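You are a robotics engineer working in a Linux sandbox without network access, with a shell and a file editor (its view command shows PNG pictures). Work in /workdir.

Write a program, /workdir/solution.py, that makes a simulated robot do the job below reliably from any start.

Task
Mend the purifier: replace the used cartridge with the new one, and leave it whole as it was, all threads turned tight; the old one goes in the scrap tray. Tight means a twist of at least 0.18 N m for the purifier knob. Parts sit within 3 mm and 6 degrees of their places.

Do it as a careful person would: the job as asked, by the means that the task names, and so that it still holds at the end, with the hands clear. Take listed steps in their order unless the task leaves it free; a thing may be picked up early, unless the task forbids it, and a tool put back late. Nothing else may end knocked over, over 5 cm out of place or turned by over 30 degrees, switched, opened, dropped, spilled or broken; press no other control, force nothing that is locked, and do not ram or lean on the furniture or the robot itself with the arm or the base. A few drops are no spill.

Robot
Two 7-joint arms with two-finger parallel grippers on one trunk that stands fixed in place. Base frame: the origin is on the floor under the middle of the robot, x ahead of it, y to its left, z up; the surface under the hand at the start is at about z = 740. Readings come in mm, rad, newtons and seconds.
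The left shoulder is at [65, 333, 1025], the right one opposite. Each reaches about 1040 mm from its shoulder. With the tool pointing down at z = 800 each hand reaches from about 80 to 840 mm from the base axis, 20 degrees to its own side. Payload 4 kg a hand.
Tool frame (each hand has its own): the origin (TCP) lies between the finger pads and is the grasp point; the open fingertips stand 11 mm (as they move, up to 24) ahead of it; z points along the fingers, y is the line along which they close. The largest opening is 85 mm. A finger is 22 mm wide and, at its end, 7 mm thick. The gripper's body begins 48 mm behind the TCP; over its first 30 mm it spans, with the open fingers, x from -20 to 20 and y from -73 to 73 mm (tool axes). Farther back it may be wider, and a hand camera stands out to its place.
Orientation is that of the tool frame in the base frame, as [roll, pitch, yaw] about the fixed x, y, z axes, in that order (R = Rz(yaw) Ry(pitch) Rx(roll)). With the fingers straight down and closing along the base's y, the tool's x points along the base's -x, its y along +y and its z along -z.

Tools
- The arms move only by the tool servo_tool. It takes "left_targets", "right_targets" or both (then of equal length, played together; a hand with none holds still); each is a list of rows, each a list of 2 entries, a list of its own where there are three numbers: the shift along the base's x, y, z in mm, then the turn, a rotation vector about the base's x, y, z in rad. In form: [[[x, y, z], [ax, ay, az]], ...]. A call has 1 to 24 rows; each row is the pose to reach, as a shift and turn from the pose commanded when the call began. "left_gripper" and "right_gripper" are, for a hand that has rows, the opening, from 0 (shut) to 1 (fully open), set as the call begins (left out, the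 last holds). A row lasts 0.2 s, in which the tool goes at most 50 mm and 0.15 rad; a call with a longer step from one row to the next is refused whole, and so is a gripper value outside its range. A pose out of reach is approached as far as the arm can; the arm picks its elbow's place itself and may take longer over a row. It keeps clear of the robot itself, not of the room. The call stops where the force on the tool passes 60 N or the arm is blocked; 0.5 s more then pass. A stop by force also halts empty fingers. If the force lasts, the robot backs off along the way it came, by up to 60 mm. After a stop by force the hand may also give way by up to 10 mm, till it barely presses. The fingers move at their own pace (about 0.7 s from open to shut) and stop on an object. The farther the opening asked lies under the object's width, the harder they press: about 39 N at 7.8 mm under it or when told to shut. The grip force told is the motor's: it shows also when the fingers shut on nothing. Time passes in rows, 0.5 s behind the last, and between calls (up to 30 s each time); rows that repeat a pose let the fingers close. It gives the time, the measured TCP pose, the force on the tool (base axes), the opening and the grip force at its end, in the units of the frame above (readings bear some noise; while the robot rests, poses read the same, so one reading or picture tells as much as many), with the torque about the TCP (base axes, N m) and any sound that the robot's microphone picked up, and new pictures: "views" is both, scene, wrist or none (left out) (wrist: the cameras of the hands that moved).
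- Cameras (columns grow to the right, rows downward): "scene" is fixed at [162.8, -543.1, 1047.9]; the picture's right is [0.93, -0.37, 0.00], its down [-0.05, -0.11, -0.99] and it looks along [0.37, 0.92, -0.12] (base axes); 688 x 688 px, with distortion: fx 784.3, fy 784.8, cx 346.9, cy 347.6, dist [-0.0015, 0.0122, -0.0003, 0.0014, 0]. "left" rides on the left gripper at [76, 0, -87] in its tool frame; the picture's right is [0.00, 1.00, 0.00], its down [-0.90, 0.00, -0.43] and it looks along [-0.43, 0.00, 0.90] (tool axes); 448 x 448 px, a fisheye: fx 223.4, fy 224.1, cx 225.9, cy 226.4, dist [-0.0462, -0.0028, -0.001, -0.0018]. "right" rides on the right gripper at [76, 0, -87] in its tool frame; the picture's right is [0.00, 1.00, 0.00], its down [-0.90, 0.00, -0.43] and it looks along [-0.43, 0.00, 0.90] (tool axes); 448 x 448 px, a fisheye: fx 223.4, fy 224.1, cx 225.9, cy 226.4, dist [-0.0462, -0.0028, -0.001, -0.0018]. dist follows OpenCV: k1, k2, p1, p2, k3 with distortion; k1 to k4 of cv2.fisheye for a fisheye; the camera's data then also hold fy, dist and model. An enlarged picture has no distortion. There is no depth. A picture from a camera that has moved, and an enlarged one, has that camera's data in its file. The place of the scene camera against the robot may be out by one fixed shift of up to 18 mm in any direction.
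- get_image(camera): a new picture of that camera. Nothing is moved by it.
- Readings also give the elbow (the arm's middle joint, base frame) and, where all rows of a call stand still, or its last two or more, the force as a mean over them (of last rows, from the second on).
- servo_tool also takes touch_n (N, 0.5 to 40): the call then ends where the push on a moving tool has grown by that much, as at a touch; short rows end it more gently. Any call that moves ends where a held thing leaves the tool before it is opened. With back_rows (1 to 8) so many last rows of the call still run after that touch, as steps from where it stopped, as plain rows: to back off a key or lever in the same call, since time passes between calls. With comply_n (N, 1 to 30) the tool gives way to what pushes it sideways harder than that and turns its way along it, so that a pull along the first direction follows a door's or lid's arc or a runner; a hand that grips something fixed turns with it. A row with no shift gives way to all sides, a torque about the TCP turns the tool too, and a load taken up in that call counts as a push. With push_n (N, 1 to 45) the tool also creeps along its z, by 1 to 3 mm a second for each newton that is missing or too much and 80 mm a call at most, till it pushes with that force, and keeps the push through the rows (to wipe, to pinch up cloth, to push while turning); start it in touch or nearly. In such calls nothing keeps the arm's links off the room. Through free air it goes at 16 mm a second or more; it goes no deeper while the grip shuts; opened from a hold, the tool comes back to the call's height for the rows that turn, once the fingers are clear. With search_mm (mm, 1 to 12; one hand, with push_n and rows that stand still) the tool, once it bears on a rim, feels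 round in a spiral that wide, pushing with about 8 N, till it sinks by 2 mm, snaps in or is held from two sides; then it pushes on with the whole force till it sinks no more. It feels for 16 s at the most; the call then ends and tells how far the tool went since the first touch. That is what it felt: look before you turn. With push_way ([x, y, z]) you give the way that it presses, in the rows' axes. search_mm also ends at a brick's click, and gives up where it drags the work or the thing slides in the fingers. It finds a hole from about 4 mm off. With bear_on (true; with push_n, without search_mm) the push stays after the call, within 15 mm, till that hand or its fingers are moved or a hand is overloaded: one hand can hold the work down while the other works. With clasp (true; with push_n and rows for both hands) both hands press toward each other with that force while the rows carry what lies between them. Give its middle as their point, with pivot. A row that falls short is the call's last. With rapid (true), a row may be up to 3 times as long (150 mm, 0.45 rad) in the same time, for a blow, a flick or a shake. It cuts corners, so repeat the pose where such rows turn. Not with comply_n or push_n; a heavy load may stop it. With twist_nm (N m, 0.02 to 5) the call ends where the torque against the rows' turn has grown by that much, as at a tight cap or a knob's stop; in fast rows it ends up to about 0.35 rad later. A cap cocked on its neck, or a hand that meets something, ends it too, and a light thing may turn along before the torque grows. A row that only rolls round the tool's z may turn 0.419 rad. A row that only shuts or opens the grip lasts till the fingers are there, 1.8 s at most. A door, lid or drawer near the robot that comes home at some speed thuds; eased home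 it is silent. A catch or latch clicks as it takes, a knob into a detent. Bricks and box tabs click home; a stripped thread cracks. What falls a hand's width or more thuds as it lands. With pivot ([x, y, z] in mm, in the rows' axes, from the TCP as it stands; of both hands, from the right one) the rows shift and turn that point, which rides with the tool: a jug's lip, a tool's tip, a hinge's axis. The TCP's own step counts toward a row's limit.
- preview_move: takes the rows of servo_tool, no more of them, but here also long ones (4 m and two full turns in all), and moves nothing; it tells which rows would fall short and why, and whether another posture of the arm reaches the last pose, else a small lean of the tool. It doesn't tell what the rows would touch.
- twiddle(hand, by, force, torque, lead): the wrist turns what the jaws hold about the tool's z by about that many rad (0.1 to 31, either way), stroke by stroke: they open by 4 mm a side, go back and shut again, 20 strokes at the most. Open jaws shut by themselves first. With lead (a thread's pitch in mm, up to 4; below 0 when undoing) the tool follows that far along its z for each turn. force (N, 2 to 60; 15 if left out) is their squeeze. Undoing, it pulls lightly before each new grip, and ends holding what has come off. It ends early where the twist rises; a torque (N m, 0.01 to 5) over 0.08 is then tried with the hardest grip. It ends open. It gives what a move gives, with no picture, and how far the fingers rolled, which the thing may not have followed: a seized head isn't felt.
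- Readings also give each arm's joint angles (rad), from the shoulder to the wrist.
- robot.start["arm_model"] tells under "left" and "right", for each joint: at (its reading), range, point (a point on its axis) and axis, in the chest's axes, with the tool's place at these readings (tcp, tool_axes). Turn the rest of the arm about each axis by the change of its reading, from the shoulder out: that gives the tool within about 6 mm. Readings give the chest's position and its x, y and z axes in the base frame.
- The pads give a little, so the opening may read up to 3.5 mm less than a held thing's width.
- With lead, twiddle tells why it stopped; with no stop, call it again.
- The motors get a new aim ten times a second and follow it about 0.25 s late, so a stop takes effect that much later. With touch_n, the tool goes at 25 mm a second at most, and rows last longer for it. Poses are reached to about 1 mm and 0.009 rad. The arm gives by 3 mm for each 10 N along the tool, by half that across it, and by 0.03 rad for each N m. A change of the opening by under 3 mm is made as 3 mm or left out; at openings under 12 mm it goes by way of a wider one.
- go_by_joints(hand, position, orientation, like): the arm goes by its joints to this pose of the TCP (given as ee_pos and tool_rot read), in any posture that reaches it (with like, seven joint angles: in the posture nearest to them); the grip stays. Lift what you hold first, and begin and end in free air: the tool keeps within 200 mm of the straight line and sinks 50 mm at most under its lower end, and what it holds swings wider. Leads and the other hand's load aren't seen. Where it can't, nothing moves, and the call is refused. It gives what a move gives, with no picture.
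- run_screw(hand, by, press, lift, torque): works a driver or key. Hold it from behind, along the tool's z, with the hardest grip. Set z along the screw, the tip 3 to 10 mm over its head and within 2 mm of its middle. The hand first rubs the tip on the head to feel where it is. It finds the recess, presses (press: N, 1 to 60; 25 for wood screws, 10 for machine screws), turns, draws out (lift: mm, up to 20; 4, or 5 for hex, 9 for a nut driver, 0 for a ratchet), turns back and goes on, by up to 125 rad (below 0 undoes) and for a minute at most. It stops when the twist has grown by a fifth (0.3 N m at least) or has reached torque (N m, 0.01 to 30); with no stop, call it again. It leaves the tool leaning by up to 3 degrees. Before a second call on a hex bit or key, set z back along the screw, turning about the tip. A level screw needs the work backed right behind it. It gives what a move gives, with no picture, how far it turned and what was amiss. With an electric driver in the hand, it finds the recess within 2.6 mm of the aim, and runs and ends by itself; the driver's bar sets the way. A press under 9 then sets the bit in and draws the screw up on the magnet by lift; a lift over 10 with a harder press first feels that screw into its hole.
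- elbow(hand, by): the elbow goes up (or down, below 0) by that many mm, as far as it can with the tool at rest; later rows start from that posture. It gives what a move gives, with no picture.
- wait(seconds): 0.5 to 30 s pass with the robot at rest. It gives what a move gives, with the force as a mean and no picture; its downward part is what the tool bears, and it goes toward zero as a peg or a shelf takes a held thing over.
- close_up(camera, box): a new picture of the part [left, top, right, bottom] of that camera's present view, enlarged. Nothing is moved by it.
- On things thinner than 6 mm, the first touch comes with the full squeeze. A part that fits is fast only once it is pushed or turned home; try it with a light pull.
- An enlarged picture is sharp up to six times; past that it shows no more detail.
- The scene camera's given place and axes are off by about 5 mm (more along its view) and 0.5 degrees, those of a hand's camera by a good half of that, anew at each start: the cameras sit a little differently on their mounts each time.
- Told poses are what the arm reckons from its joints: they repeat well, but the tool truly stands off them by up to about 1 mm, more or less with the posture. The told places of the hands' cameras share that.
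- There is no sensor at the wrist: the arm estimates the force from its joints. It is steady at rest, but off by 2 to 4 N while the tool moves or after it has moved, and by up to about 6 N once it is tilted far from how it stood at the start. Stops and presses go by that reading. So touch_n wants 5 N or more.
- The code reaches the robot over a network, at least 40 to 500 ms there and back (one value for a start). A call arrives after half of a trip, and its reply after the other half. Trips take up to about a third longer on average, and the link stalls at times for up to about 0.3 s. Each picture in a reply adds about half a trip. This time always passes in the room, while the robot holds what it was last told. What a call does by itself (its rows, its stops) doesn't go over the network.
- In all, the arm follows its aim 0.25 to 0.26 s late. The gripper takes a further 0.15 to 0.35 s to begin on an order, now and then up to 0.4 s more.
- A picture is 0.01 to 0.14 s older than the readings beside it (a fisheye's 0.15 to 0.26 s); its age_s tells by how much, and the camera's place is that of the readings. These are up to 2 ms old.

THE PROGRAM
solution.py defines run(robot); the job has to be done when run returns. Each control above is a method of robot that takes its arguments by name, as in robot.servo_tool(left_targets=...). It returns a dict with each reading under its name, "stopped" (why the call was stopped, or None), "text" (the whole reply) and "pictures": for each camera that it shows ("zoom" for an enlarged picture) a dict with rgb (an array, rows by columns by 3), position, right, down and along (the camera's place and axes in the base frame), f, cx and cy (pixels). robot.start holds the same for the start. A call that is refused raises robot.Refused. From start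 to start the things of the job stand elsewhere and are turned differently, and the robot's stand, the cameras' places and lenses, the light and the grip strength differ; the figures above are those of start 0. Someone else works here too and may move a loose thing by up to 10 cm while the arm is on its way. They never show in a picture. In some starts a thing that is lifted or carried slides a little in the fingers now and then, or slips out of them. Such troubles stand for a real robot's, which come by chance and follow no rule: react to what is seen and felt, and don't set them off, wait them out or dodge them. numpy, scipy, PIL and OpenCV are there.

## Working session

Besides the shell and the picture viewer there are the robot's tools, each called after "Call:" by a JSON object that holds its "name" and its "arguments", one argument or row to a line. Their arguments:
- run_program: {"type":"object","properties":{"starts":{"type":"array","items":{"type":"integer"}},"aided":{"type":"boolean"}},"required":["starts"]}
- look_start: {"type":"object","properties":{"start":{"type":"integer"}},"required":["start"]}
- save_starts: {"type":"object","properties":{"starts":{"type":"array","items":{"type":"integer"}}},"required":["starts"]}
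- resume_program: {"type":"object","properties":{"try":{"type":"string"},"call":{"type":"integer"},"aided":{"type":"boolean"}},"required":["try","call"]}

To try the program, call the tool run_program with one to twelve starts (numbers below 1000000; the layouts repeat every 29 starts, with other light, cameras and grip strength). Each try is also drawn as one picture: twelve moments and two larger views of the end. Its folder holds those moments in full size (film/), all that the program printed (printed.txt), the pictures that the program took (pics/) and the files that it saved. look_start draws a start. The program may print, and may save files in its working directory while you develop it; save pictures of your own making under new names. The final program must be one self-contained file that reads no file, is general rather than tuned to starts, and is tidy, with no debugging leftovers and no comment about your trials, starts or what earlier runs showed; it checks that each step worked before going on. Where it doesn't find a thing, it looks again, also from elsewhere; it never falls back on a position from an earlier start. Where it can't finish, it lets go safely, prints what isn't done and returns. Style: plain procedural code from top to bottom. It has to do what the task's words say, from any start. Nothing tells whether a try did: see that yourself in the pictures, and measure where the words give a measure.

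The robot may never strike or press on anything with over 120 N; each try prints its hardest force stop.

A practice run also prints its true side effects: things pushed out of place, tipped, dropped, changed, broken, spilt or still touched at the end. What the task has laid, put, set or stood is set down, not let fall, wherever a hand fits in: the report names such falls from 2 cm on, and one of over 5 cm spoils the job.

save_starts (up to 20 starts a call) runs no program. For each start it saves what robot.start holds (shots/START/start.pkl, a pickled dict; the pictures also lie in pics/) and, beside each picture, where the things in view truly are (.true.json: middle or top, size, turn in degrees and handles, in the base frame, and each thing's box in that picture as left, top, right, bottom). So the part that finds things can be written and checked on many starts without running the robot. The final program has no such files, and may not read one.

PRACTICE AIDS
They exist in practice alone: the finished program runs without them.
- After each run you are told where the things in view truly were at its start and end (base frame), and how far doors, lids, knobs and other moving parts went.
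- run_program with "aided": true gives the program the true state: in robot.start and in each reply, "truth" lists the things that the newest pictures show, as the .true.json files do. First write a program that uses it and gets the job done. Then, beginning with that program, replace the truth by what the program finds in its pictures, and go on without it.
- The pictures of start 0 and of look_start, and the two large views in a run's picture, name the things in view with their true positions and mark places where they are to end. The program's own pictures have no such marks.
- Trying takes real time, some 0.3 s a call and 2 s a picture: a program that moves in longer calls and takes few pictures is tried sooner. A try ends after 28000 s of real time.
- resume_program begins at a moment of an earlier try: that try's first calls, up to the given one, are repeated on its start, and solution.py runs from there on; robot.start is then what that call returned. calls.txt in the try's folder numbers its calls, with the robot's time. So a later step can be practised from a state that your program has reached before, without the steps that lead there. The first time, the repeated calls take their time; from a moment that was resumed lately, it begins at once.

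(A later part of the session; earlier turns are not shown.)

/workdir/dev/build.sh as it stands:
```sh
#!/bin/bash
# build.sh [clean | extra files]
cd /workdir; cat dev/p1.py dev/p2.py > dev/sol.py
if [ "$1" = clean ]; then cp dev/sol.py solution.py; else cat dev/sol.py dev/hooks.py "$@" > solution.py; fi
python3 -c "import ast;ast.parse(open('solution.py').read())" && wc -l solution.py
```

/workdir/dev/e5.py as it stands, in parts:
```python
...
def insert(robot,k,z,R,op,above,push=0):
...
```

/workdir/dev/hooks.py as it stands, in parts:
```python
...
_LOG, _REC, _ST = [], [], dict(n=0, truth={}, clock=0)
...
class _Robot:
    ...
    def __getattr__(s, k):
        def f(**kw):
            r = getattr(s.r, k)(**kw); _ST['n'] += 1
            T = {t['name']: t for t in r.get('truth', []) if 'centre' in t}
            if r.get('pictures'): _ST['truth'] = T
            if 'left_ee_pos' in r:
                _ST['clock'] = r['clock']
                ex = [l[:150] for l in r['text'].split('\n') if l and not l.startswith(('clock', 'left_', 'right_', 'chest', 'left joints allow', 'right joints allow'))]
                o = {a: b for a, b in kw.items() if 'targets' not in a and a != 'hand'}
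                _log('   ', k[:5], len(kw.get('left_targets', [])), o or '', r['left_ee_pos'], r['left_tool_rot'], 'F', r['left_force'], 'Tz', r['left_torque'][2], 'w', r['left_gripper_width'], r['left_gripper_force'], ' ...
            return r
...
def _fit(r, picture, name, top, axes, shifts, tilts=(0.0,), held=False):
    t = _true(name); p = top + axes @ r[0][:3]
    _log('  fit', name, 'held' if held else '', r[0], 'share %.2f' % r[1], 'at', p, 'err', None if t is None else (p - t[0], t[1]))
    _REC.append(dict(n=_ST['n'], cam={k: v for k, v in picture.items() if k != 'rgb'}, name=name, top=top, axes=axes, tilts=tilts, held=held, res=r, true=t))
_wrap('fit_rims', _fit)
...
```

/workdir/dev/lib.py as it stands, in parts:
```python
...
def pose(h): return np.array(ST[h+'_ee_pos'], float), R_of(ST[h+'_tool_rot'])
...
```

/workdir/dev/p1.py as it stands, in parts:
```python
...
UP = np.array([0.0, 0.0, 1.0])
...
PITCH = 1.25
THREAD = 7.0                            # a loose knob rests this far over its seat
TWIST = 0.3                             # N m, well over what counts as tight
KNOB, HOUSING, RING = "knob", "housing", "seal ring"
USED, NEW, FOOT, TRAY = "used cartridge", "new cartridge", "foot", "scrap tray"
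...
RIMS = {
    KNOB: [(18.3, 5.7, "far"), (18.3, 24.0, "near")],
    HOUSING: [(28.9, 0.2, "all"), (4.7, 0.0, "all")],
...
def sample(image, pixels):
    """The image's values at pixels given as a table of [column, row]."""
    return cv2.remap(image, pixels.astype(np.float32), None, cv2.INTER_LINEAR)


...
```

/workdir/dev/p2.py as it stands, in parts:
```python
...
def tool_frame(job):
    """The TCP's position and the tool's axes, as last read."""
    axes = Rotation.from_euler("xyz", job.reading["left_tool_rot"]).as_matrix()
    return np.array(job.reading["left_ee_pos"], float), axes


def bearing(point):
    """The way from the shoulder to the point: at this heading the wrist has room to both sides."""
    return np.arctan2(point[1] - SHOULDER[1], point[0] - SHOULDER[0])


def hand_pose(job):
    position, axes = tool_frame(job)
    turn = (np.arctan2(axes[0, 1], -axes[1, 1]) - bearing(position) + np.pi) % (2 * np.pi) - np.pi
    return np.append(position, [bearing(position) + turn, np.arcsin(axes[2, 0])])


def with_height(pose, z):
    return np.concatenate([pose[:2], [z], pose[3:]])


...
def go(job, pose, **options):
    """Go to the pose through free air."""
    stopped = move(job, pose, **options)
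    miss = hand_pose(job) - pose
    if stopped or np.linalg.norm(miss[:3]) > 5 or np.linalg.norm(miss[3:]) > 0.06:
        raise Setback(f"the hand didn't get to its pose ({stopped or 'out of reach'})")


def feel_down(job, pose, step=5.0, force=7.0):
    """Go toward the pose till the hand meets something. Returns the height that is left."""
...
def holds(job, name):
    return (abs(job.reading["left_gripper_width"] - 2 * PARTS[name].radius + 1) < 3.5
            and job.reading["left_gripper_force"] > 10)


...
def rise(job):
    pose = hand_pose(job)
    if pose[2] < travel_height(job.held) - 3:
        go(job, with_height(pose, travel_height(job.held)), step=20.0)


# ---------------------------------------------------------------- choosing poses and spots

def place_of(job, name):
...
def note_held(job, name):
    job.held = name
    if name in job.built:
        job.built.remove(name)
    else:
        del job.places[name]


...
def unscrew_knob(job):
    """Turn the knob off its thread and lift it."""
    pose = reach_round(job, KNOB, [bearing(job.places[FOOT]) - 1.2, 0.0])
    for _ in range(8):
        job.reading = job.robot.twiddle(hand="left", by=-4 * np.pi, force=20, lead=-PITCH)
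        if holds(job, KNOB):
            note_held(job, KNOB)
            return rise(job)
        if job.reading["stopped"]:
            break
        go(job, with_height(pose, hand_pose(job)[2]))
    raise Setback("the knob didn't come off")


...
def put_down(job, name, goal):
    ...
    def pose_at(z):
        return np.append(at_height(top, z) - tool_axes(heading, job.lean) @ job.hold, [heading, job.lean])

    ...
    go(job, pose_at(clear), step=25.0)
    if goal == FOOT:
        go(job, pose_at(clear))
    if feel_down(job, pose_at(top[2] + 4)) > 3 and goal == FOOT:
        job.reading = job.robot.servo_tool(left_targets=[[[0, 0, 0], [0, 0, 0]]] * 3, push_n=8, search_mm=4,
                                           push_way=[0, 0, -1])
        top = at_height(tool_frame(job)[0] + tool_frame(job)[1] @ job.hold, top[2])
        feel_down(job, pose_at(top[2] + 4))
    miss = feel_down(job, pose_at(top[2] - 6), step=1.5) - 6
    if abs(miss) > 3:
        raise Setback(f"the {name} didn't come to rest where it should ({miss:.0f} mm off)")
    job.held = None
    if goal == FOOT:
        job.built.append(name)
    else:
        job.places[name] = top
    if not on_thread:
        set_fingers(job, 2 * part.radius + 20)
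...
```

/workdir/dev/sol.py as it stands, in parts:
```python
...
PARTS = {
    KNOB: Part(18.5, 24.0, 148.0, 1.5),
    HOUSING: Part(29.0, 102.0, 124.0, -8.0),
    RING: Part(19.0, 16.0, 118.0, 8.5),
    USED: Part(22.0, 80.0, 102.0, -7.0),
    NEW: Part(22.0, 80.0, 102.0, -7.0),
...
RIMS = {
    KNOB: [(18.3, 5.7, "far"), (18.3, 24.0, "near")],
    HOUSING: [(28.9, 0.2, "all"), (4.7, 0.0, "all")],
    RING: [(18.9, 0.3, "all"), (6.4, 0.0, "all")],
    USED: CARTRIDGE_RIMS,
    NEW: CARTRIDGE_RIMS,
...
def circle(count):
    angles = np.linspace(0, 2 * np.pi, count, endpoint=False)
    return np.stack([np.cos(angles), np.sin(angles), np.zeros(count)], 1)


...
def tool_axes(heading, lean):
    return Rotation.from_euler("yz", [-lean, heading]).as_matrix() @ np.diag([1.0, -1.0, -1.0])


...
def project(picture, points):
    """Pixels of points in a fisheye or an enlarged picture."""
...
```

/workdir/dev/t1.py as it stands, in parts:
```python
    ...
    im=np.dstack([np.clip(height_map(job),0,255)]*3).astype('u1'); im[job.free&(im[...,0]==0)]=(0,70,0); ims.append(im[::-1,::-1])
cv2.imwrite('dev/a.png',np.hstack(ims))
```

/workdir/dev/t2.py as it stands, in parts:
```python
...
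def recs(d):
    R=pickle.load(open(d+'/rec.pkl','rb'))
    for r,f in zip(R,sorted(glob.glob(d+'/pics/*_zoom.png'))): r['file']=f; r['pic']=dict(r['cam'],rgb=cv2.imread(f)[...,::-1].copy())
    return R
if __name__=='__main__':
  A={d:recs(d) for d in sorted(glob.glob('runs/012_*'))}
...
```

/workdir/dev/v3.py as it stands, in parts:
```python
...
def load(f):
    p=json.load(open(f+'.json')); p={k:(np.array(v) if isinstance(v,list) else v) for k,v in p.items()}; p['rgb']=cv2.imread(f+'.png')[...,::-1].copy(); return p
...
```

```bash
cd /workdir; python3 - <<'E'
s=open('dev/p1.py').read()
s=s.replace('''    KNOB: [(18.3, 5.7, "far"), (18.3, 24.0, "near")],''','''    KNOB: [(18.7, 6.0, "far"), (18.7, 7.3, "near"), (18.7, 24.0, "near")],''')
open('dev/p1.py','w').write(s)
s=open('dev/p2.py').read()
s=s.replace('''    position, axes = tool_frame(job)
    turn = (np.arctan2(axes[0, 1], -axes[1, 1]) - bearing(position) + np.pi) % (2 * np.pi) - np.pi
    return np.append(position, [bearing(position) + turn, np.arcsin(axes[2, 0])])''','''    """The hand's pose as last read; the wrist's roll tells which way round its heading is wound."""
    position, axes = tool_frame(job)
    rough = bearing(position) - job.reading["left_joint angles"][6]
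    heading = rough + (np.arctan2(axes[0, 1], -axes[1, 1]) - rough + np.pi) % (2 * np.pi) - np.pi
    return np.append(position, [heading, np.arcsin(axes[2, 0])])''')
s=s.replace('''    for _ in range(8):
        job.reading = job.robot.twiddle(hand="left", by=-4 * np.pi, force=20, lead=-PITCH)
        if holds(job, KNOB):
            note_held(job, KNOB)
            return rise(job)
        if job.reading["stopped"]:
            break
        go(job, with_height(pose, hand_pose(job)[2]))
''','''    for turns in range(2, 14, 2):
        job.reading = job.robot.twiddle(hand="left", by=-4 * np.pi, force=20, lead=-PITCH)
        if holds(job, KNOB):
            note_held(job, KNOB)
            return rise(job)
        if job.reading["stopped"]:
            break
        go(job, np.append(pose[:3] + min(turns * PITCH, THREAD) * UP, [hand_pose(job)[3], 0.0]))
''')
s=s.replace('''    pose = hand_pose(job)
    for _ in range(8):
        job.reading = job.robot.twiddle(hand="left", by=4 * np.pi, force=20, torque=TWIST, lead=PITCH)
        if job.reading["stopped"]:
            break
        go(job, with_height(pose, hand_pose(job)[2]))
''','''    pose = hand_pose(job)
    for turns in range(2, 14, 2):
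        job.reading = job.robot.twiddle(hand="left", by=4 * np.pi, force=20, torque=TWIST, lead=PITCH)
        if job.reading["stopped"]:
            break
        go(job, np.append(pose[:3] - min(turns * PITCH, THREAD) * UP, [hand_pose(job)[3], 0.0]))
''')
s=s.replace('''    miss = feel_down(job, pose_at(top[2] - 6), step=1.5) - 6
    if abs(miss) > 3:''','''    miss = feel_down(job, pose_at(top[2] - 9), step=1.5) - 9
    if abs(miss) > (3 if goal == FOOT else 7):''')
open('dev/p2.py','w').write(s)
s=open('dev/hooks.py').read()
s=s.replace("cam={k: v for k, v in picture.items() if k != 'rgb'}","pic=picture, tcp=_ST.get('tcp')")
s=s.replace("_ST['clock'] = r['clock']","_ST['clock'] = r['clock']; _ST['tcp'] = (r['left_ee_pos'], r['left_tool_rot'], r['left_gripper_width'])")
s=s.replace("l[:150]","l[:150].split('; the commanded')[0].replace('the force on the tool changed by as much as was asked', 'TOUCH')")
open('dev/hooks.py','w').write(s)
E
dev/build.sh
```

```text
840 solution.py
```

Call:
{"name": "run_program", "arguments": {
  "starts": [0,6,16,27],
  "aided": true
}}

```text
start 0: the program ran to its end; ended at 510 s after 202 calls; force stops 0; side effects: none; picture: runs/013_start0/film.png
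truly, at the start (base frame, mm): purifier foot middle [564.0, 137.0, 808.0], turned -122.0 degrees; new cartridge middle [634.0, 221.0, 780.0], turned -121.0 degrees; purifier housing middle [555.0, 152.0, 813.0], turned -122.0 degrees; purifier knob middle [555.0, 152.0, 876.0], turned -122.0 degrees; scrap tray top [451.0, 372.0, 744.0], turned -92.0 degrees; water basin middle [497.0, -65.0, 760.0], turned -90.0 degrees; scrap tray middle [451.0, 372.0, 755.0], turned -92.0 degrees; water pump middle [447.0, -195.0, 766.0], turned -90.0 degrees; battery cover middle [542.0, -195.0, 755.0], turned -90.0 degrees; battery middle [607.0, -160.0, 765.0], turned -90.0 degrees; battery middle [607.0, -230.0, 765.0], turned -90.0 degrees; noodle strainer middle [669.0, -65.0, 761.0], turned -90.0 degrees
truly, at the end (base frame, mm): purifier foot middle [564.0, 137.0, 808.0], turned -122.0 degrees; new cartridge middle [634.0, 221.0, 780.0], turned -121.0 degrees; seal ring middle [446.0, 66.0, 748.0], turned -48.0 degrees; purifier housing middle [616.0, 322.0, 791.0], turned -103.0 degrees; purifier knob middle [413.0, 151.0, 752.0], turned -62.0 degrees; used cartridge middle [455.0, 374.0, 784.0], turned -97.0 degrees; scrap tray top [451.0, 372.0, 744.0], turned -92.0 degrees; leaflet middle [824.0, 260.0, 873.0], turned -100.0 degrees; scrap tray middle [451.0, 372.0, 755.0], turned -92.0 degrees; noodle strainer middle [669.0, -65.0, 761.0], turned -90.0 degrees; water basin middle [497.0, -65.0, 760.0], turned -90.0 degrees; water pump middle [447.0, -195.0, 766.0], turned -90.0 degrees; battery middle [607.0, -160.0, 765.0], turned -90.0 degrees; dipping cup middle [682.0, -168.0, 762.0], turned -90.0 degrees; battery cover middle [542.0, -195.0, 755.0],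 turned -90.0 degrees; battery middle [607.0, -230.0, 765.0], turned -90.0 degrees
Setback: the new cartridge doesn't show between the fingers
Setback: the new cartridge doesn't show between the fingers
Setback: the new cartridge doesn't show between the fingers
Setback: the new cartridge doesn't show between the fingers
Setback: the new cartridge doesn't show between the fingers
Not done: the new cartridge doesn't show between the fingers

start 6: the program ran to its end; ended at 535 s after 258 calls; force stops 0; side effects: none; picture: runs/013_start6/film.png
truly, at the start (base frame, mm): purifier foot middle [484.0, 31.0, 808.0], turned -95.0 degrees; new cartridge middle [527.0, 290.0, 780.0], turned -90.0 degrees; purifier housing middle [469.0, 40.0, 813.0], turned -95.0 degrees; purifier knob middle [469.0, 40.0, 876.0], turned -95.0 degrees; scrap tray top [384.0, 284.0, 744.0], turned 129.0 degrees; water basin middle [397.0, -115.0, 760.0], turned -90.0 degrees; scrap tray middle [384.0, 284.0, 755.0], turned 129.0 degrees; battery middle [507.0, -210.0, 765.0], turned -90.0 degrees; water pump middle [347.0, -245.0, 766.0], turned -90.0 degrees; battery cover middle [442.0, -245.0, 755.0], turned -90.0 degrees; noodle strainer middle [569.0, -115.0, 761.0], turned -90.0 degrees
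truly, at the end (base frame, mm): purifier foot middle [484.0, 31.0, 808.0], turned -95.0 degrees; new cartridge middle [469.0, 40.0, 802.0], turned -105.0 degrees; seal ring middle [374.0, 129.0, 748.0], turned -98.0 degrees; purifier housing middle [515.0, 391.0, 791.0], turned -56.0 degrees; purifier knob middle [534.0, 169.0, 752.0], turned 164.0 degrees; used cartridge middle [387.0, 284.0, 784.0], turned -74.0 degrees; scrap tray top [384.0, 284.0, 744.0], turned 129.0 degrees; scrap tray middle [384.0, 284.0, 755.0], turned 129.0 degrees; water basin middle [397.0, -115.0, 760.0], turned -90.0 degrees; noodle strainer middle [569.0, -115.0, 761.0], turned -90.0 degrees; battery middle [507.0, -210.0, 765.0], turned -90.0 degrees; battery cover middle [442.0, -245.0, 755.0], turned -90.0 degrees; water pump middle [347.0, -245.0, 766.0], turned -90.0 degrees; leaflet middle [738.0, 233.0, 873.0], turned -95.0 degrees; battery middle [507.0, -280.0, 765.0], turned -90.0 degrees; dipping cup middle [582.0, -218.0, 762.0], turned -90.0 degrees
Setback: the housing isn't in the middle of the fingers
Setback: the new cartridge doesn't show between the fingers
Setback: the seal ring doesn't show between the fingers
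Setback: the seal ring doesn't show between the fingers
Setback: the seal ring doesn't show between the fingers
Setback: the seal ring doesn't show between the fingers
Setback: the seal ring doesn't show between the fingers
Not done: the seal ring doesn't show between the fingers

start 16: the program ran to its end; ended at 523 s after 227 calls; force stops 0; side effects: none; picture: runs/013_start16/film.png
truly, at the start (base frame, mm): purifier foot middle [577.0, 61.0, 808.0], turned -101.0 degrees; new cartridge middle [718.0, 325.0, 780.0], turned -87.0 degrees; purifier housing middle [564.0, 72.0, 813.0], turned -101.0 degrees; purifier knob middle [564.0, 72.0, 876.0], turned -101.0 degrees; scrap tray top [518.0, 347.0, 744.0], turned -68.0 degrees; scrap tray middle [518.0, 347.0, 755.0], turned -68.0 degrees; water basin middle [547.0, -115.0, 760.0], turned -90.0 degrees; water pump middle [497.0, -245.0, 766.0], turned -90.0 degrees; battery cover middle [592.0, -245.0, 755.0], turned -90.0 degrees; leaflet middle [858.0, 210.0, 873.0], turned -89.0 degrees; battery middle [657.0, -210.0, 765.0], turned -90.0 degrees
truly, at the end (base frame, mm): purifier foot middle [577.0, 61.0, 808.0], turned -101.0 degrees; new cartridge middle [564.0, 72.0, 802.0], turned -158.0 degrees; seal ring middle [420.0, 217.0, 748.0], turned -110.0 degrees; purifier housing middle [427.0, 115.0, 791.0], turned -105.0 degrees; purifier knob middle [616.0, 206.0, 752.0], turned -18.0 degrees; used cartridge middle [521.0, 349.0, 784.0], turned -74.0 degrees; scrap tray top [518.0, 347.0, 744.0], turned -68.0 degrees; scrap tray middle [518.0, 347.0, 755.0], turned -68.0 degrees; water basin middle [547.0, -115.0, 760.0], turned -90.0 degrees; water pump middle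 [497.0, -245.0, 766.0], turned -90.0 degrees; battery cover middle [592.0, -245.0, 755.0], turned -90.0 degrees; leaflet middle [858.0, 210.0, 873.0], turned -89.0 degrees; noodle strainer middle [719.0, -115.0, 761.0], turned -90.0 degrees
Setback: the seal ring doesn't show between the fingers
Setback: the seal ring doesn't show between the fingers
Setback: the seal ring doesn't show between the fingers
Setback: the seal ring doesn't show between the fingers
Setback: the seal ring doesn't show between the fingers
Not done: the seal ring doesn't show between the fingers

start 27: the program ran to its end; ended at 597 s after 220 calls; force stops 0; side effects: none; picture: runs/013_start27/film.png
truly, at the start (base frame, mm): purifier foot middle [652.0, 185.0, 808.0], turned -124.0 degrees; new cartridge middle [805.0, 353.0, 780.0], turned -108.0 degrees; purifier housing middle [644.0, 201.0, 813.0], turned -124.0 degrees; purifier knob middle [644.0, 201.0, 876.0], turned -124.0 degrees; scrap tray top [686.0, 413.0, 744.0], turned -77.0 degrees; water pump middle [547.0, -145.0, 766.0], turned -90.0 degrees; water basin middle [597.0, -15.0, 760.0], turned -90.0 degrees; scrap tray middle [686.0, 413.0, 755.0], turned -77.0 degrees
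truly, at the end (base frame, mm): purifier foot middle [652.0, 185.0, 808.0], turned -124.0 degrees; new cartridge middle [805.0, 353.0, 780.0], turned -108.0 degrees; seal ring middle [535.0, 107.0, 748.0], turned -56.0 degrees; purifier housing middle [542.0, 303.0, 791.0], turned -111.0 degrees; purifier knob middle [501.0, 202.0, 752.0], turned -62.0 degrees; used cartridge middle [689.0, 415.0, 784.0], turned -93.0 degrees; scrap tray top [686.0, 413.0, 744.0], turned -77.0 degrees; leaflet middle [957.0, 316.0, 873.0], turned -89.0 degrees; scrap tray middle [686.0, 413.0, 755.0], turned -77.0 degrees; noodle strainer middle [769.0, -15.0, 761.0], turned -90.0 degrees; water pump middle [547.0, -145.0, 766.0], turned -90.0 degrees; water basin middle [597.0, -15.0, 760.0], turned -90.0 degrees
Setback: the used cartridge slipped out of the fingers
Setback: the new cartridge doesn't show between the fingers
Setback: the new cartridge doesn't show between the fingers
Setback: the new cartridge isn't in the middle of the fingers
Setback: the new cartridge doesn't show between the fingers
Setback: the new cartridge isn't in the middle of the fingers
Not done: the new cartridge isn't in the middle of the fingers
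```

```bash
cd /workdir; for s in 0 6 16 27; do echo == $s; grep -E "  fit" runs/013_start$s/log.txt | tail -n +10 | sed 's/array//g; s/ at \[[^]]*\]//' | cut -c1-130 | head -26; done; grep -B8 -A6 "slipped" runs/013_start27/log.txt | cut -c1-250 | head -24
```

```text
== 0
 35   51.2   fit knob held [-0.18  0.41  0.08  0.  ] share 0.97 err (([-0.71,  0.07,  0.01]), 0)
 48  296.9   fit knob held [-0.42  0.9  -0.05 -0.  ] share 0.89 err (([-0.29, -0.6 ,  0.75]), 0)
 58  310.6   fit knob  [-3.24  0.09 -1.69  0.  ] share 1.00 err (([-2.06, -0.23,  1.69]), 0)
 61  313.0   fit housing  [ 0.02 -2.75  0.39  0.  ] share 0.87 err (([-0.43,  0.03, -0.39]), 0)
 65  318.2   fit housing held [-0.49 -0.24 -1.91  0.05] share 0.55 err (([-0.49,  0.1 ,  1.01]), 0)
 71  326.1   fit housing held [-2.83  0.39  1.55 -0.02] share 0.89 err (([-4.76, -0.04, -4.1 ]), 3)
 81  339.6   fit housing  [-0.49 -0.46  0.15  0.  ] share 0.78 err (([-0.56,  0.05, -0.15]), 0)
 84  342.3   fit seal ring  [-0.63 -0.55 -0.18  0.  ] share 1.00 err (([-0.49,  0.23,  0.18]), 0)
 88  346.9   fit seal ring held [-2.53  0.4   2.27  0.  ] share 0.70 err (([-2.52,  0.64, -2.47]), 0)
 94  355.5   fit seal ring held [-3.55  0.12 -0.82  0.  ] share 0.90 err (([-1.63, -1.73, -2.91]), 0)
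104  372.4   fit seal ring  [-1.14  0.03  0.16  0.  ] share 1.00 err (([-1.2 ,  0.26, -0.16]), 0)
107  375.1   fit used cartridge  [ 0.17 -0.32 -2.1   0.  ] share 0.76 err (([-0.77,  0.18,  2.1 ]), 0)
111  380.5   fit used cartridge held [-1.93  0.25  1.68 -0.  ] share 0.65 err (([-2.88,  0.51, -2.07]), 0)
117  388.9   fit used cartridge held [-2.47  0.64  2.79 -0.01] share 0.90 err (([-2.82, -1.06, -2.79]), 0)
127  404.1   fit used cartridge  [ 0.32  0.69 -0.92  0.  ] share 0.92 err (([-1.14,  0.19,  0.92]), 0)
130  410.1   fit new cartridge  [-0.88 -0.44 -0.18  0.  ] share 0.89 err (([-1.07,  0.59,  0.18]), 0)
134  415.6   fit new cartridge held [-5.23  0.56 11.25  0.11] share 0.38 err (([ -3.33,   5.35, -10.67]), 0)
147  433.0   fit new cartridge  [-0.4  -0.68 -0.08  0.  ] share 0.91 err (([-0.83,  0.55,  0.08]), 0)
151  438.7   fit new cartridge held [-6.43  1.1  11.68  0.1 ] share 0.38 err (([ -1.37,   6.83, -11.7 ]), 0)
164  457.1   fit new cartridge  [-0.07 -0.63 -0.17  0.  ] share 0.92 err (([-0.86,  0.31,  0.17]), 0)
168  462.5   fit new cartridge held [-6.79  0.33 12.15  0.09] share 0.37 err (([ -1.01,   6.98, -11.96]), 0)
181  480.9   fit new cartridge  [-0.85 -0.39 -0.2   0.  ] share 0.91 err (([-0.77,  0.45,  0.2 ]), 0)
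185  486.3   fit new cartridge held [-6.03  1.13 11.14  0.11] share 0.39 err (([ -1.21,   6.35, -11.24]), 0)
198  504.6   fit new cartridge  [-0.64 -0.4   0.04  0.  ] share 0.90 err (([-0.71,  0.37, -0.04]), 0)
202  510.0   fit new cartridge held [-2.06 -0.23  6.61  0.14] share 0.38 err (([-0.61,  2.55, -6.32]), 0)
== 6
 35   52.4   fit knob held [-0.48 -0.26 -0.01 -0.  ] share 1.00 err (([-0.63,  0.4 ,  0.21]), 0)
 45  265.3   fit knob held [ 0.85  0.38 -0.55 -0.01] share 0.87 err (([ 0.14, -0.57,  1.35]), 1)
 55  279.7   fit knob  [-2.7  -0.41 -1.12  0.  ] share 1.00 err (([-1.06, -0.4 ,  1.12]), 0)
 58  282.1   fit housing  [-0.39 -2.9   0.22  0.  ] share 0.86 err (([-0.27, -0.1 , -0.22]), 0)
 62  287.4   fit housing held [-4.22 -0.2   1.72  0.03] share 0.53 err (([-3.64,  1.86, -2.3 ]), 0)
 75  301.7   fit housing  [-0.87 -3.02  0.02  0.  ] share 0.88 err (([-0.67,  0.14, -0.02]), 0)
 79  306.9   fit housing held [-0.7  -1.01 -0.24  0.02] share 0.58 err (([-0.58,  0.31, -0.05]), 0)
 85  315.7   fit housing held [-2.89  0.56  2.34 -0.02] share 0.92 err (([-3.49,  0.02, -2.9 ]), 1)
 95  328.9   fit housing  [-0.31  0.2   0.08  0.  ] share 0.90 err (([-0.51, -0.31, -0.08]), 0)
 98  331.9   fit seal ring  [ 1.21 -1.14 -0.43  0.  ] share 0.97 err (([-0.33,  0.1 ,  0.43]), 0)
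102  336.6   fit seal ring held [-1.22 -0.06  2.38  0.01] share 0.67 err (([-2.05,  0.92, -2.18]), 0)
108  343.9   fit seal ring held [-1.37  0.48  1.86  0.01] share 0.90 err (([-1.8 ,  0.5 , -1.66]), 0)
118  358.2   fit seal ring  [-0.82  0.46 -0.02  0.  ] share 0.99 err (([-0.67, -0.55,  0.02]), 0)
121  360.6   fit used cartridge  [ 0.64 -0.83 -2.51  0.  ] share 0.76 err (([-0.65, -0.37,  2.51]), 0)
125  366.1   fit used cartridge held [-1.71  0.61  1.16  0.01] share 0.61 err (([-1.86,  0.54, -1.25]), 0)
131  374.8   fit used cartridge held [-1.85  0.69  1.61  0.01] share 0.90 err (([-2.12, -0.39, -1.03]), 1)
141  387.6   fit used cartridge  [-0.17  0.39 -0.93  0.  ] share 0.93 err (([-0.15, -0.17,  0.93]), 0)
144  389.9   fit new cartridge  [-0.79 -0.06 -0.85  0.  ] share 0.91 err (([-0.91,  0.13,  0.85]), 0)
148  395.4   fit new cartridge held [-6.12  3.51 -5.59  0.12] share 0.28 err (([ 7.76, 78.12,  5.56]), 0)
161  409.6   fit new cartridge  [-0.57 -0.22 -1.11  0.  ] share 0.91 err (([-0.67, -0.38,  1.11]), 0)
165  415.1   fit new cartridge held [-2.66 -0.05  2.37 -0.02] share 0.85 err (([-2.77,  0.47, -2.09]), 0)
170  421.8   fit foot  [-0.14 -2.25  0.37  0.  ] share 0.83 err (([ -15.12,    9.73, -113.37]), 0)
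172  423.8   fit new cartridge held [-2.31  0.69  2.06 -0.02] share 0.90 err (([-1.58, -0.2 , -2.9 ]), 2)
183  440.9   fit new cartridge  [ 0.62 -1.76 -0.01  0.  ] share 1.00 err (([-0.55,  0.11,  0.01]), 0)
186  443.2   fit seal ring  [-1.3  -0.13 -0.11  0.  ] share 0.99 err (([-0.61, -0.33,  0.11]), 0)
190  449.0   fit seal ring held [ 1.71  0.1  -1.15  0.25] share 0.31 err (([ 0.33, -1.55,  1.4 ]), 0)
== 16
 35   50.7   fit knob held [-0.06 -0.1  -1.83  0.01] share 1.00 err (([-1.19, -0.95,  1.13]), 0)
 48  292.4   fit knob held [0.16 0.44 0.03 0.  ] share 0.93 err (([-0.84, -0.66,  0.07]), 1)
 58  307.0   fit knob  [-2.67  0.9  -1.32  0.  ] share 1.00 err (([-0.02, -1.55,  1.32]), 0)
 61  309.4   fit housing  [ 0.53 -2.74  0.31  0.  ] share 0.90 err (([-1.03, -1.23, -0.31]), 0)
 65  314.7   fit housing held [-1.42  0.14  1.54  0.  ] share 0.55 err (([-2.12, -0.27, -1.34]), 0)
 71  322.9   fit housing held [ 0.91  0.52 -1.44  0.01] share 0.88 err (([ 0.15, -1.42,  1.14]), 0)
 81  336.1   fit housing  [-0.45 -0.4   0.08  0.  ] share 0.99 err (([-0.74, -0.86, -0.08]), 0)
 84  338.3   fit seal ring  [ 1.76  0.56 -0.2   0.  ] share 1.00 err (([-1.09, -0.99,  0.2 ]), 0)
 88  342.9   fit seal ring held [-2.41 -0.65  2.82  0.  ] share 0.78 err (([-3.26,  0.09, -2.72]), 0)
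 94  350.1   fit seal ring held [-2.2   0.63  3.53  0.01] share 0.86 err (([-2.02,  0.7 , -3.02]), 0)
104  364.3   fit seal ring  [-1.01  0.09 -0.21  0.  ] share 1.00 err (([-0.97, -1.67,  0.21]), 0)
107  366.9   fit used cartridge  [ 0.69 -2.43 -2.72  0.  ] share 0.79 err (([-1.01, -1.58,  2.72]), 0)
111  372.4   fit used cartridge held [-2.47  0.15  2.26 -0.  ] share 0.69 err (([-3.06, -0.47, -2.07]), 0)
117  381.0   fit used cartridge held [-3.21  0.41  2.73 -0.01] share 0.88 err (([-2.61, -1.8 , -2.22]), 1)
127  394.1   fit used cartridge  [-0.25  0.57 -0.29  0.  ] share 0.92 err (([-0.16, -1.44,  0.29]), 0)
130  396.8   fit new cartridge  [ 0.08  0.44 -0.46  0.  ] share 0.92 err (([-0.27, -1.14,  0.46]), 0)
134  402.2   fit new cartridge held [-1.86 -0.71  2.12 -0.01] share 0.93 err (([-1.69, -1.63, -1.73]), 0)
139  410.1   fit foot  [-2.2  -5.9   0.16  0.  ] share 0.96 err (([ -14.06,    9.52, -113.16]), 0)
141  411.8   fit new cartridge held [-1.82  0.48  2.3   0.  ] share 0.89 err (([-1.95, -0.59, -1.88]), 1)
152  428.9   fit new cartridge  [ 1.47 -0.51 -0.12  0.  ] share 1.00 err (([-1.01, -1.2 ,  0.12]), 0)
155  431.5   fit seal ring  [-1.01  0.77  0.37  0.  ] share 0.99 err (([-0.86, -1.69, -0.37]), 0)
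159  436.8   fit seal ring held [ 1.56 -0.82 -1.14  0.27] share 0.35 err (([ 0.46, -1.93,  1.03]), 0)
172  453.1   fit seal ring  [-1.19  0.1   0.43  0.  ] share 1.00 err (([-0.72, -1.56, -0.43]), 0)
176  458.4   fit seal ring held [-4.44  0.72  6.52  0.13] share 0.33 err (([-3.21, -0.82, -7.94]), 0)
189  474.5   fit seal ring  [-1.42  0.05 -0.    0.  ] share 0.98 err (([-1.06, -1.42,  0.  ]), 0)
193  479.8   fit seal ring held [ 0.68  0.37 -0.85  0.27] share 0.34 err (([ 0.17, -1.88,  0.71]), 0)
== 27
 35   63.8   fit knob held [ 0.17 -0.51 -0.83  0.01] share 0.92 err (([ 0.53, -0.39,  0.73]), 0)
 48  309.3   fit knob held [ 0.9  -0.04 -1.62 -0.  ] share 0.84 err (([0.26, 0.38, 0.33]), 1)
 58  326.4   fit knob  [-1.29  0.55 -1.2   0.  ] share 1.00 err (([ 0.7 , -0.49,  1.2 ]), 0)
 61  330.1   fit housing  [-6.55 -0.11  0.23  0.  ] share 0.88 err (([ 0.22, -0.38, -0.23]), 0)
 65  337.3   fit housing held [-0.31 -1.11 -1.06  0.02] share 0.62 err (([0.18, 0.24, 0.46]), 0)
 71  347.8   fit housing held [-2.11 -0.11  1.69 -0.02] share 0.95 err (([-1.87,  0.72, -2.12]), 0)
 81  363.5   fit housing  [-0.39 -0.   -0.03  0.  ] share 0.84 err (([0.6 , 0.2 , 0.03]), 0)
 84  366.9   fit seal ring  [-2.21  0.74  0.21  0.  ] share 1.00 err (([ 0.36, -0.37, -0.21]), 0)
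 88  373.5   fit seal ring held [-2.79  0.59  2.8  -0.01] share 0.72 err (([-2.13,  0.24, -2.6 ]), 0)
 94  383.5   fit seal ring held [-2.47  0.19  2.56 -0.01] share 0.98 err (([-1.08, -0.8 , -2.44]), 1)
104  403.2   fit seal ring  [-1.19  0.09  0.29  0.  ] share 0.99 err (([ 0.18,  0.49, -0.29]), 0)
107  406.9   fit used cartridge  [-2.84  1.7  -0.46  0.  ] share 0.75 err (([ 0.53, -0.2 ,  0.46]), 0)
111  414.1   fit used cartridge held [-2.5   0.1   1.54 -0.  ] share 0.65 err (([-1.84,  0.15, -1.83]), 0)
125  435.5   fit used cartridge  [-3.49  2.89 -0.04  0.  ] share 0.80 err (([ 0.51, -0.31,  0.04]), 0)
129  442.9   fit used cartridge held [-2.12 -0.21  1.22 -0.01] share 0.70 err (([-1.63,  0.17, -1.62]), 0)
135  453.3   fit used cartridge held [-2.37  0.    1.64 -0.01] share 0.87 err (([-1.36, -0.58, -2.42]), 0)
145  469.9   fit used cartridge  [-0.54  0.57 -0.66  0.  ] share 0.93 err (([-0.05, -0.22,  0.66]), 0)
148  474.1   fit new cartridge  [ 0.    0.38 -0.36  0.  ] share 0.91 err (([0.38, 0.03, 0.36]), 0)
152  482.2   fit new cartridge held [-8.18  1.86  4.17  0.28] share 0.37 err (([-4.01, -4.89, -6.9 ]), 0)
165  503.3   fit new cartridge  [-0.04  0.48 -0.74  0.  ] share 0.92 err (([ 0.28, -0.1 ,  0.74]), 0)
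169  510.8   fit new cartridge held [-8.72  2.08  4.58  0.28] share 0.36 err (([-4.44, -5.08, -7.07]), 0)
182  532.4   fit new cartridge  [-0.2   0.38 -0.86  0.  ] share 0.92 err (([ 0.31, -0.2 ,  0.86]), 0)
186  539.7   fit new cartridge held [-31.75   0.38  27.36   0.13] share 0.51 err (([-17.74, -12.89, -36.21]), 0)
199  560.9   fit new cartridge  [-0.13  0.38 -0.77  0.  ] share 0.91 err (([ 0.42, -0.31,  0.77]), 0)
203  568.3   fit new cartridge held [-8.85  0.99  5.38  0.26] share 0.37 err (([-4.57, -5.23, -8.37]), 0)
216  589.2   fit new cartridge  [ 0.19  0.67 -0.82  0.  ] share 0.91 err (([0.48, 0.01, 0.82]), 0)
107  406.9 LOCATE used cartridge [644.54 200.8  842.  ] true (array([644., 201., 842.]), 0, -124.0)
108  409.9     servo 3 {'left_gripper': 0.7764705882352941} [644.8, 201.3, 924.4] [3.136, 0.003, -0.22] F [1.0, -1.7, -1.3] Tz 0.14 w 66.0 0.1 j7 -0.005 el [354.1, 277.0, 1322.1] 
109  411.4     servo 3  [644.0, 200.9, 872.2] [-3.14, -0.004, -0.225] F [1.9, -2.6, 0.3] Tz -0.04 w 66.0 0.1 j7 -0.009 el [364.9, 272.9, 1308.8] 
110  414.1     servo 9 {'touch_n': 7.0} [644.6, 200.7, 834.7] [-3.141, 0.005, -0.225] F [1.4, -1.0, 1.8] Tz 0.07 w 66.0 0.0 j7 -0.007 el [379.1, 271.0, 1293.1] 
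111  414.1   fit used cartridge held [-2.5   0.1   1.54 -0.  ] share 0.65 at [642.16 201.15 840.17] err (array([-1.84,  0.15, -1.83]), 0)
111  414.1 HOLD used cartridge [-2.5   0.1  -5.46] -0.004
112  417.1     servo 1 {'left_gripper': 0.0} [644.7, 200.5, 835.0] [3.14, 0.005, -0.225] F [1.6, -0.7, 2.3] Tz 0.09 w 43.2 25.4 j7 -0.007 el [377.9, 271.1, 1293.1] 
113  419.0     servo 8  [644.4, 201.0, 922.7] [3.139, 0.002, -0.225] F [2.2, -0.8, -0.4] Tz -0.08 w 22.9 2.0 j7 -0.003 el [353.0, 276.0, 1321.8] ['stopped in row 5 (left hand): the held thing left the tool']
113  419.0 bring raised Setback the used cartridge slipped out of the fingers
114  421.1     servo 1 {'left_gripper': 1.0} [644.4, 201.0, 922.6] [3.139, 0.002, -0.225] F [2.1, -0.9, -0.1] Tz -0.08 w 85.3 0.0 j7 -0.003 el [353.0, 276.0, 1321.8] 
115  423.6     servo 8  [459.8, 300.1, 1060.5] [3.14, 0.0, -0.004] F [-0.4, 1.2, -2.4] Tz 0.03 w 85.3 0.0 j7 -0.063 el [152.9, 328.1, 1435.1] 
117  426.4     servo 6  [620.1, 299.5, 1059.4] [-3.142, 0.002, 0.004] F [2.1, 0.2, 1.1] Tz 0.19 w 85.3 0.0 j7 -0.044 el [307.0, 318.8, 1365.9] 
119  429.3     servo 6  [619.8, 129.7, 1059.4] [-3.14, 0.0, 0.004] F [1.5, -2.1, -0.8] Tz 0.01 w 85.3 0.1 j7 -0.337 el [326.0, 238.0, 1337.0] 
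121  431.8     servo 5  [459.9, 130.5, 1061.0] [-3.138, -0.005, -0.003] F [2.2, -0.7, -1.1] Tz 0.16 w 85.3 0.0 j7 -0.463 el [184.0, 275.1, 1423.2] 
122  431.8   match 4 not table not tan from [644.54 200.8  762.  ] 130 -> [645.68 201.94] 0.88
```

```bash
cd /workdir; cat > dev/t4.py <<'E'
import sys,pickle,glob,time; sys.path.insert(0,'dev')
import sol; from sol import *
np.set_printoptions(precision=2,suppress=True,linewidth=200)
def recs(pat):
    out=[]
    for d in sorted(glob.glob(pat)):
        try: R=pickle.load(open(d+'/rec.pkl','rb'))
        except Exception: continue
        for r in R: r['run']=d[5:]; out.append(r)
    return out
def draw(r,found=None,sz=300):
    f=r['res'][0] if found is None else found
    im=r['pic']['rgb'][...,::-1].copy()
    for rad,dep,side in sol.RIMS[r['name']]:
        m=rad*circle(36)+dep*UP
        p=project(r['pic'],r['top']+(m@tool_axes(0,f[3]).T*[1,-1,-1]+f[:3])@r['axes'].T)
        for q in p: cv2.circle(im,(int(round(q[0])),int(round(q[1]))),1,(0,0,255),-1)
    im=cv2.resize(im,(sz,sz),interpolation=cv2.INTER_AREA); cv2.putText(im,f"{r['run']} {r['n']}",(3,14),0,.45,(255,0,255),1); return im
def sheet(ims,n=6):
    ims=list(ims)
    while len(ims)%n: ims.append(ims[0]*0)
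    cv2.imwrite('dev/a.png',np.vstack([np.hstack(ims[i:i+n]) for i in range(0,len(ims),n)]))
if __name__=='__main__':
    R=[r for r in recs('runs/013_*') if r['held'] and r['name']!=KNOB]; seen=set(); S=[]
    for r in R:
        k=(r['run'],r['name'],r['res'][1]<.45,r['tcp'][2]>2*PARTS[r['name']].radius+5)
        if k not in seen: seen.add(k); S.append(r)
    S=[r for r in S if r['res'][1]<.7][:18]
    sheet([draw(r) for r in S])
E
python3 dev/t4.py
```

```text
(no output)
```

View /workdir/dev/a.png

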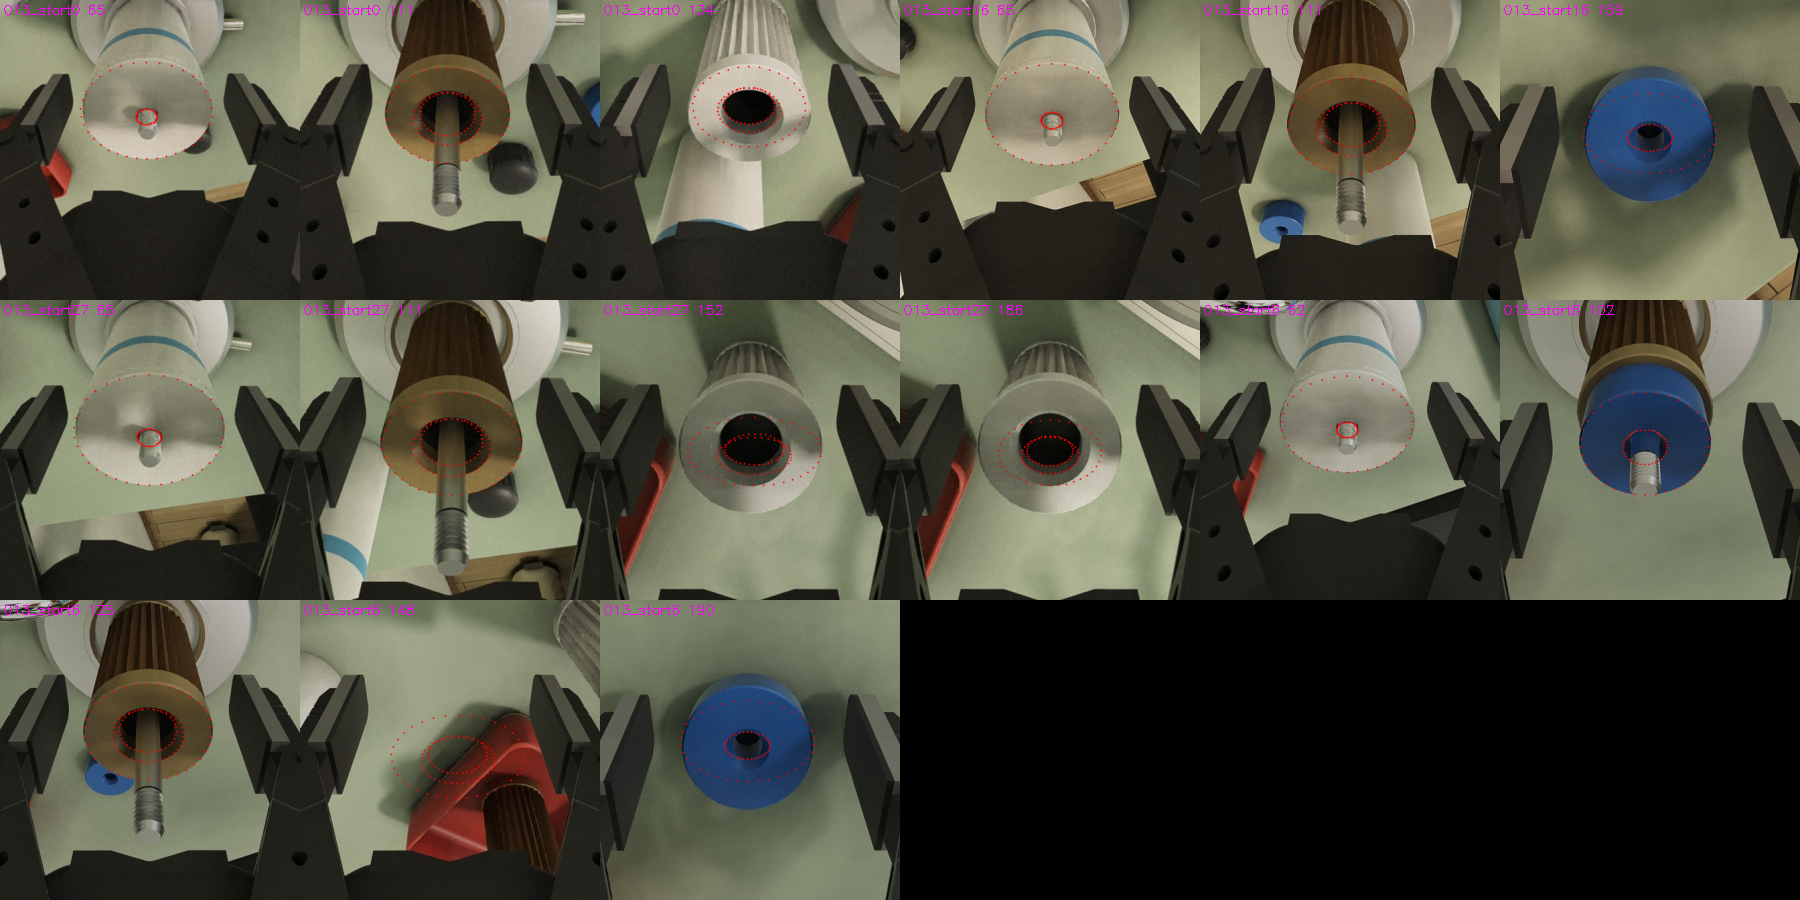

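```bash
cd /workdir; cat > dev/t5.py <<'E'
from t4 import *
R=[r for r in recs('runs/013_*') if r['held'] and r['name']!=KNOB and r['tcp'][2]>2*PARTS[r['name']].radius+5 and np.abs(r['true'][0]-r['top']).max()<4 and abs(r['axes'][2,0])<.05]
rows=[]
for name in (HOUSING,RING,USED,NEW):
    S=[]; seen={}
    for r in R:
        if r['name']!=name or seen.get(r['run'],0)>=2: continue
        seen[r['run']]=seen.get(r['run'],0)+1
        rad=PARTS[name].radius; u=np.arange(-35,100,0.075)
        y=np.linspace(-1,1,14)
        P=np.stack(np.broadcast_arrays(np.minimum(u,rad)[None],y[:,None],np.maximum(u-rad,0)[None]),-1)
        im=sample(r['pic']['rgb'],project(r['pic'],r['top']+P@r['axes'].T)); S.append(im)
    ax=np.full((22,len(u),3),255,'u1')
    for v in range(-34,100,2):
        w=v if v<=rad else v-rad
        if v>rad and w%2: v+=1; w+=1
        i=int((v+35)/.075); cv2.line(ax,(i,0),(i,6),(0,0,0)); cv2.putText(ax,'%d'%w,(i-7,18),0,.33,(0,0,0) if v<=rad else (255,0,0))
    im=np.vstack(S).astype('f4'); im=np.clip(im*1.25,0,255).astype('u1'); rows+= [im,ax]
cv2.imwrite('dev/a.png',np.vstack(rows)[...,::-1])
E
python3 dev/t5.py
```

```text
(no output)
```

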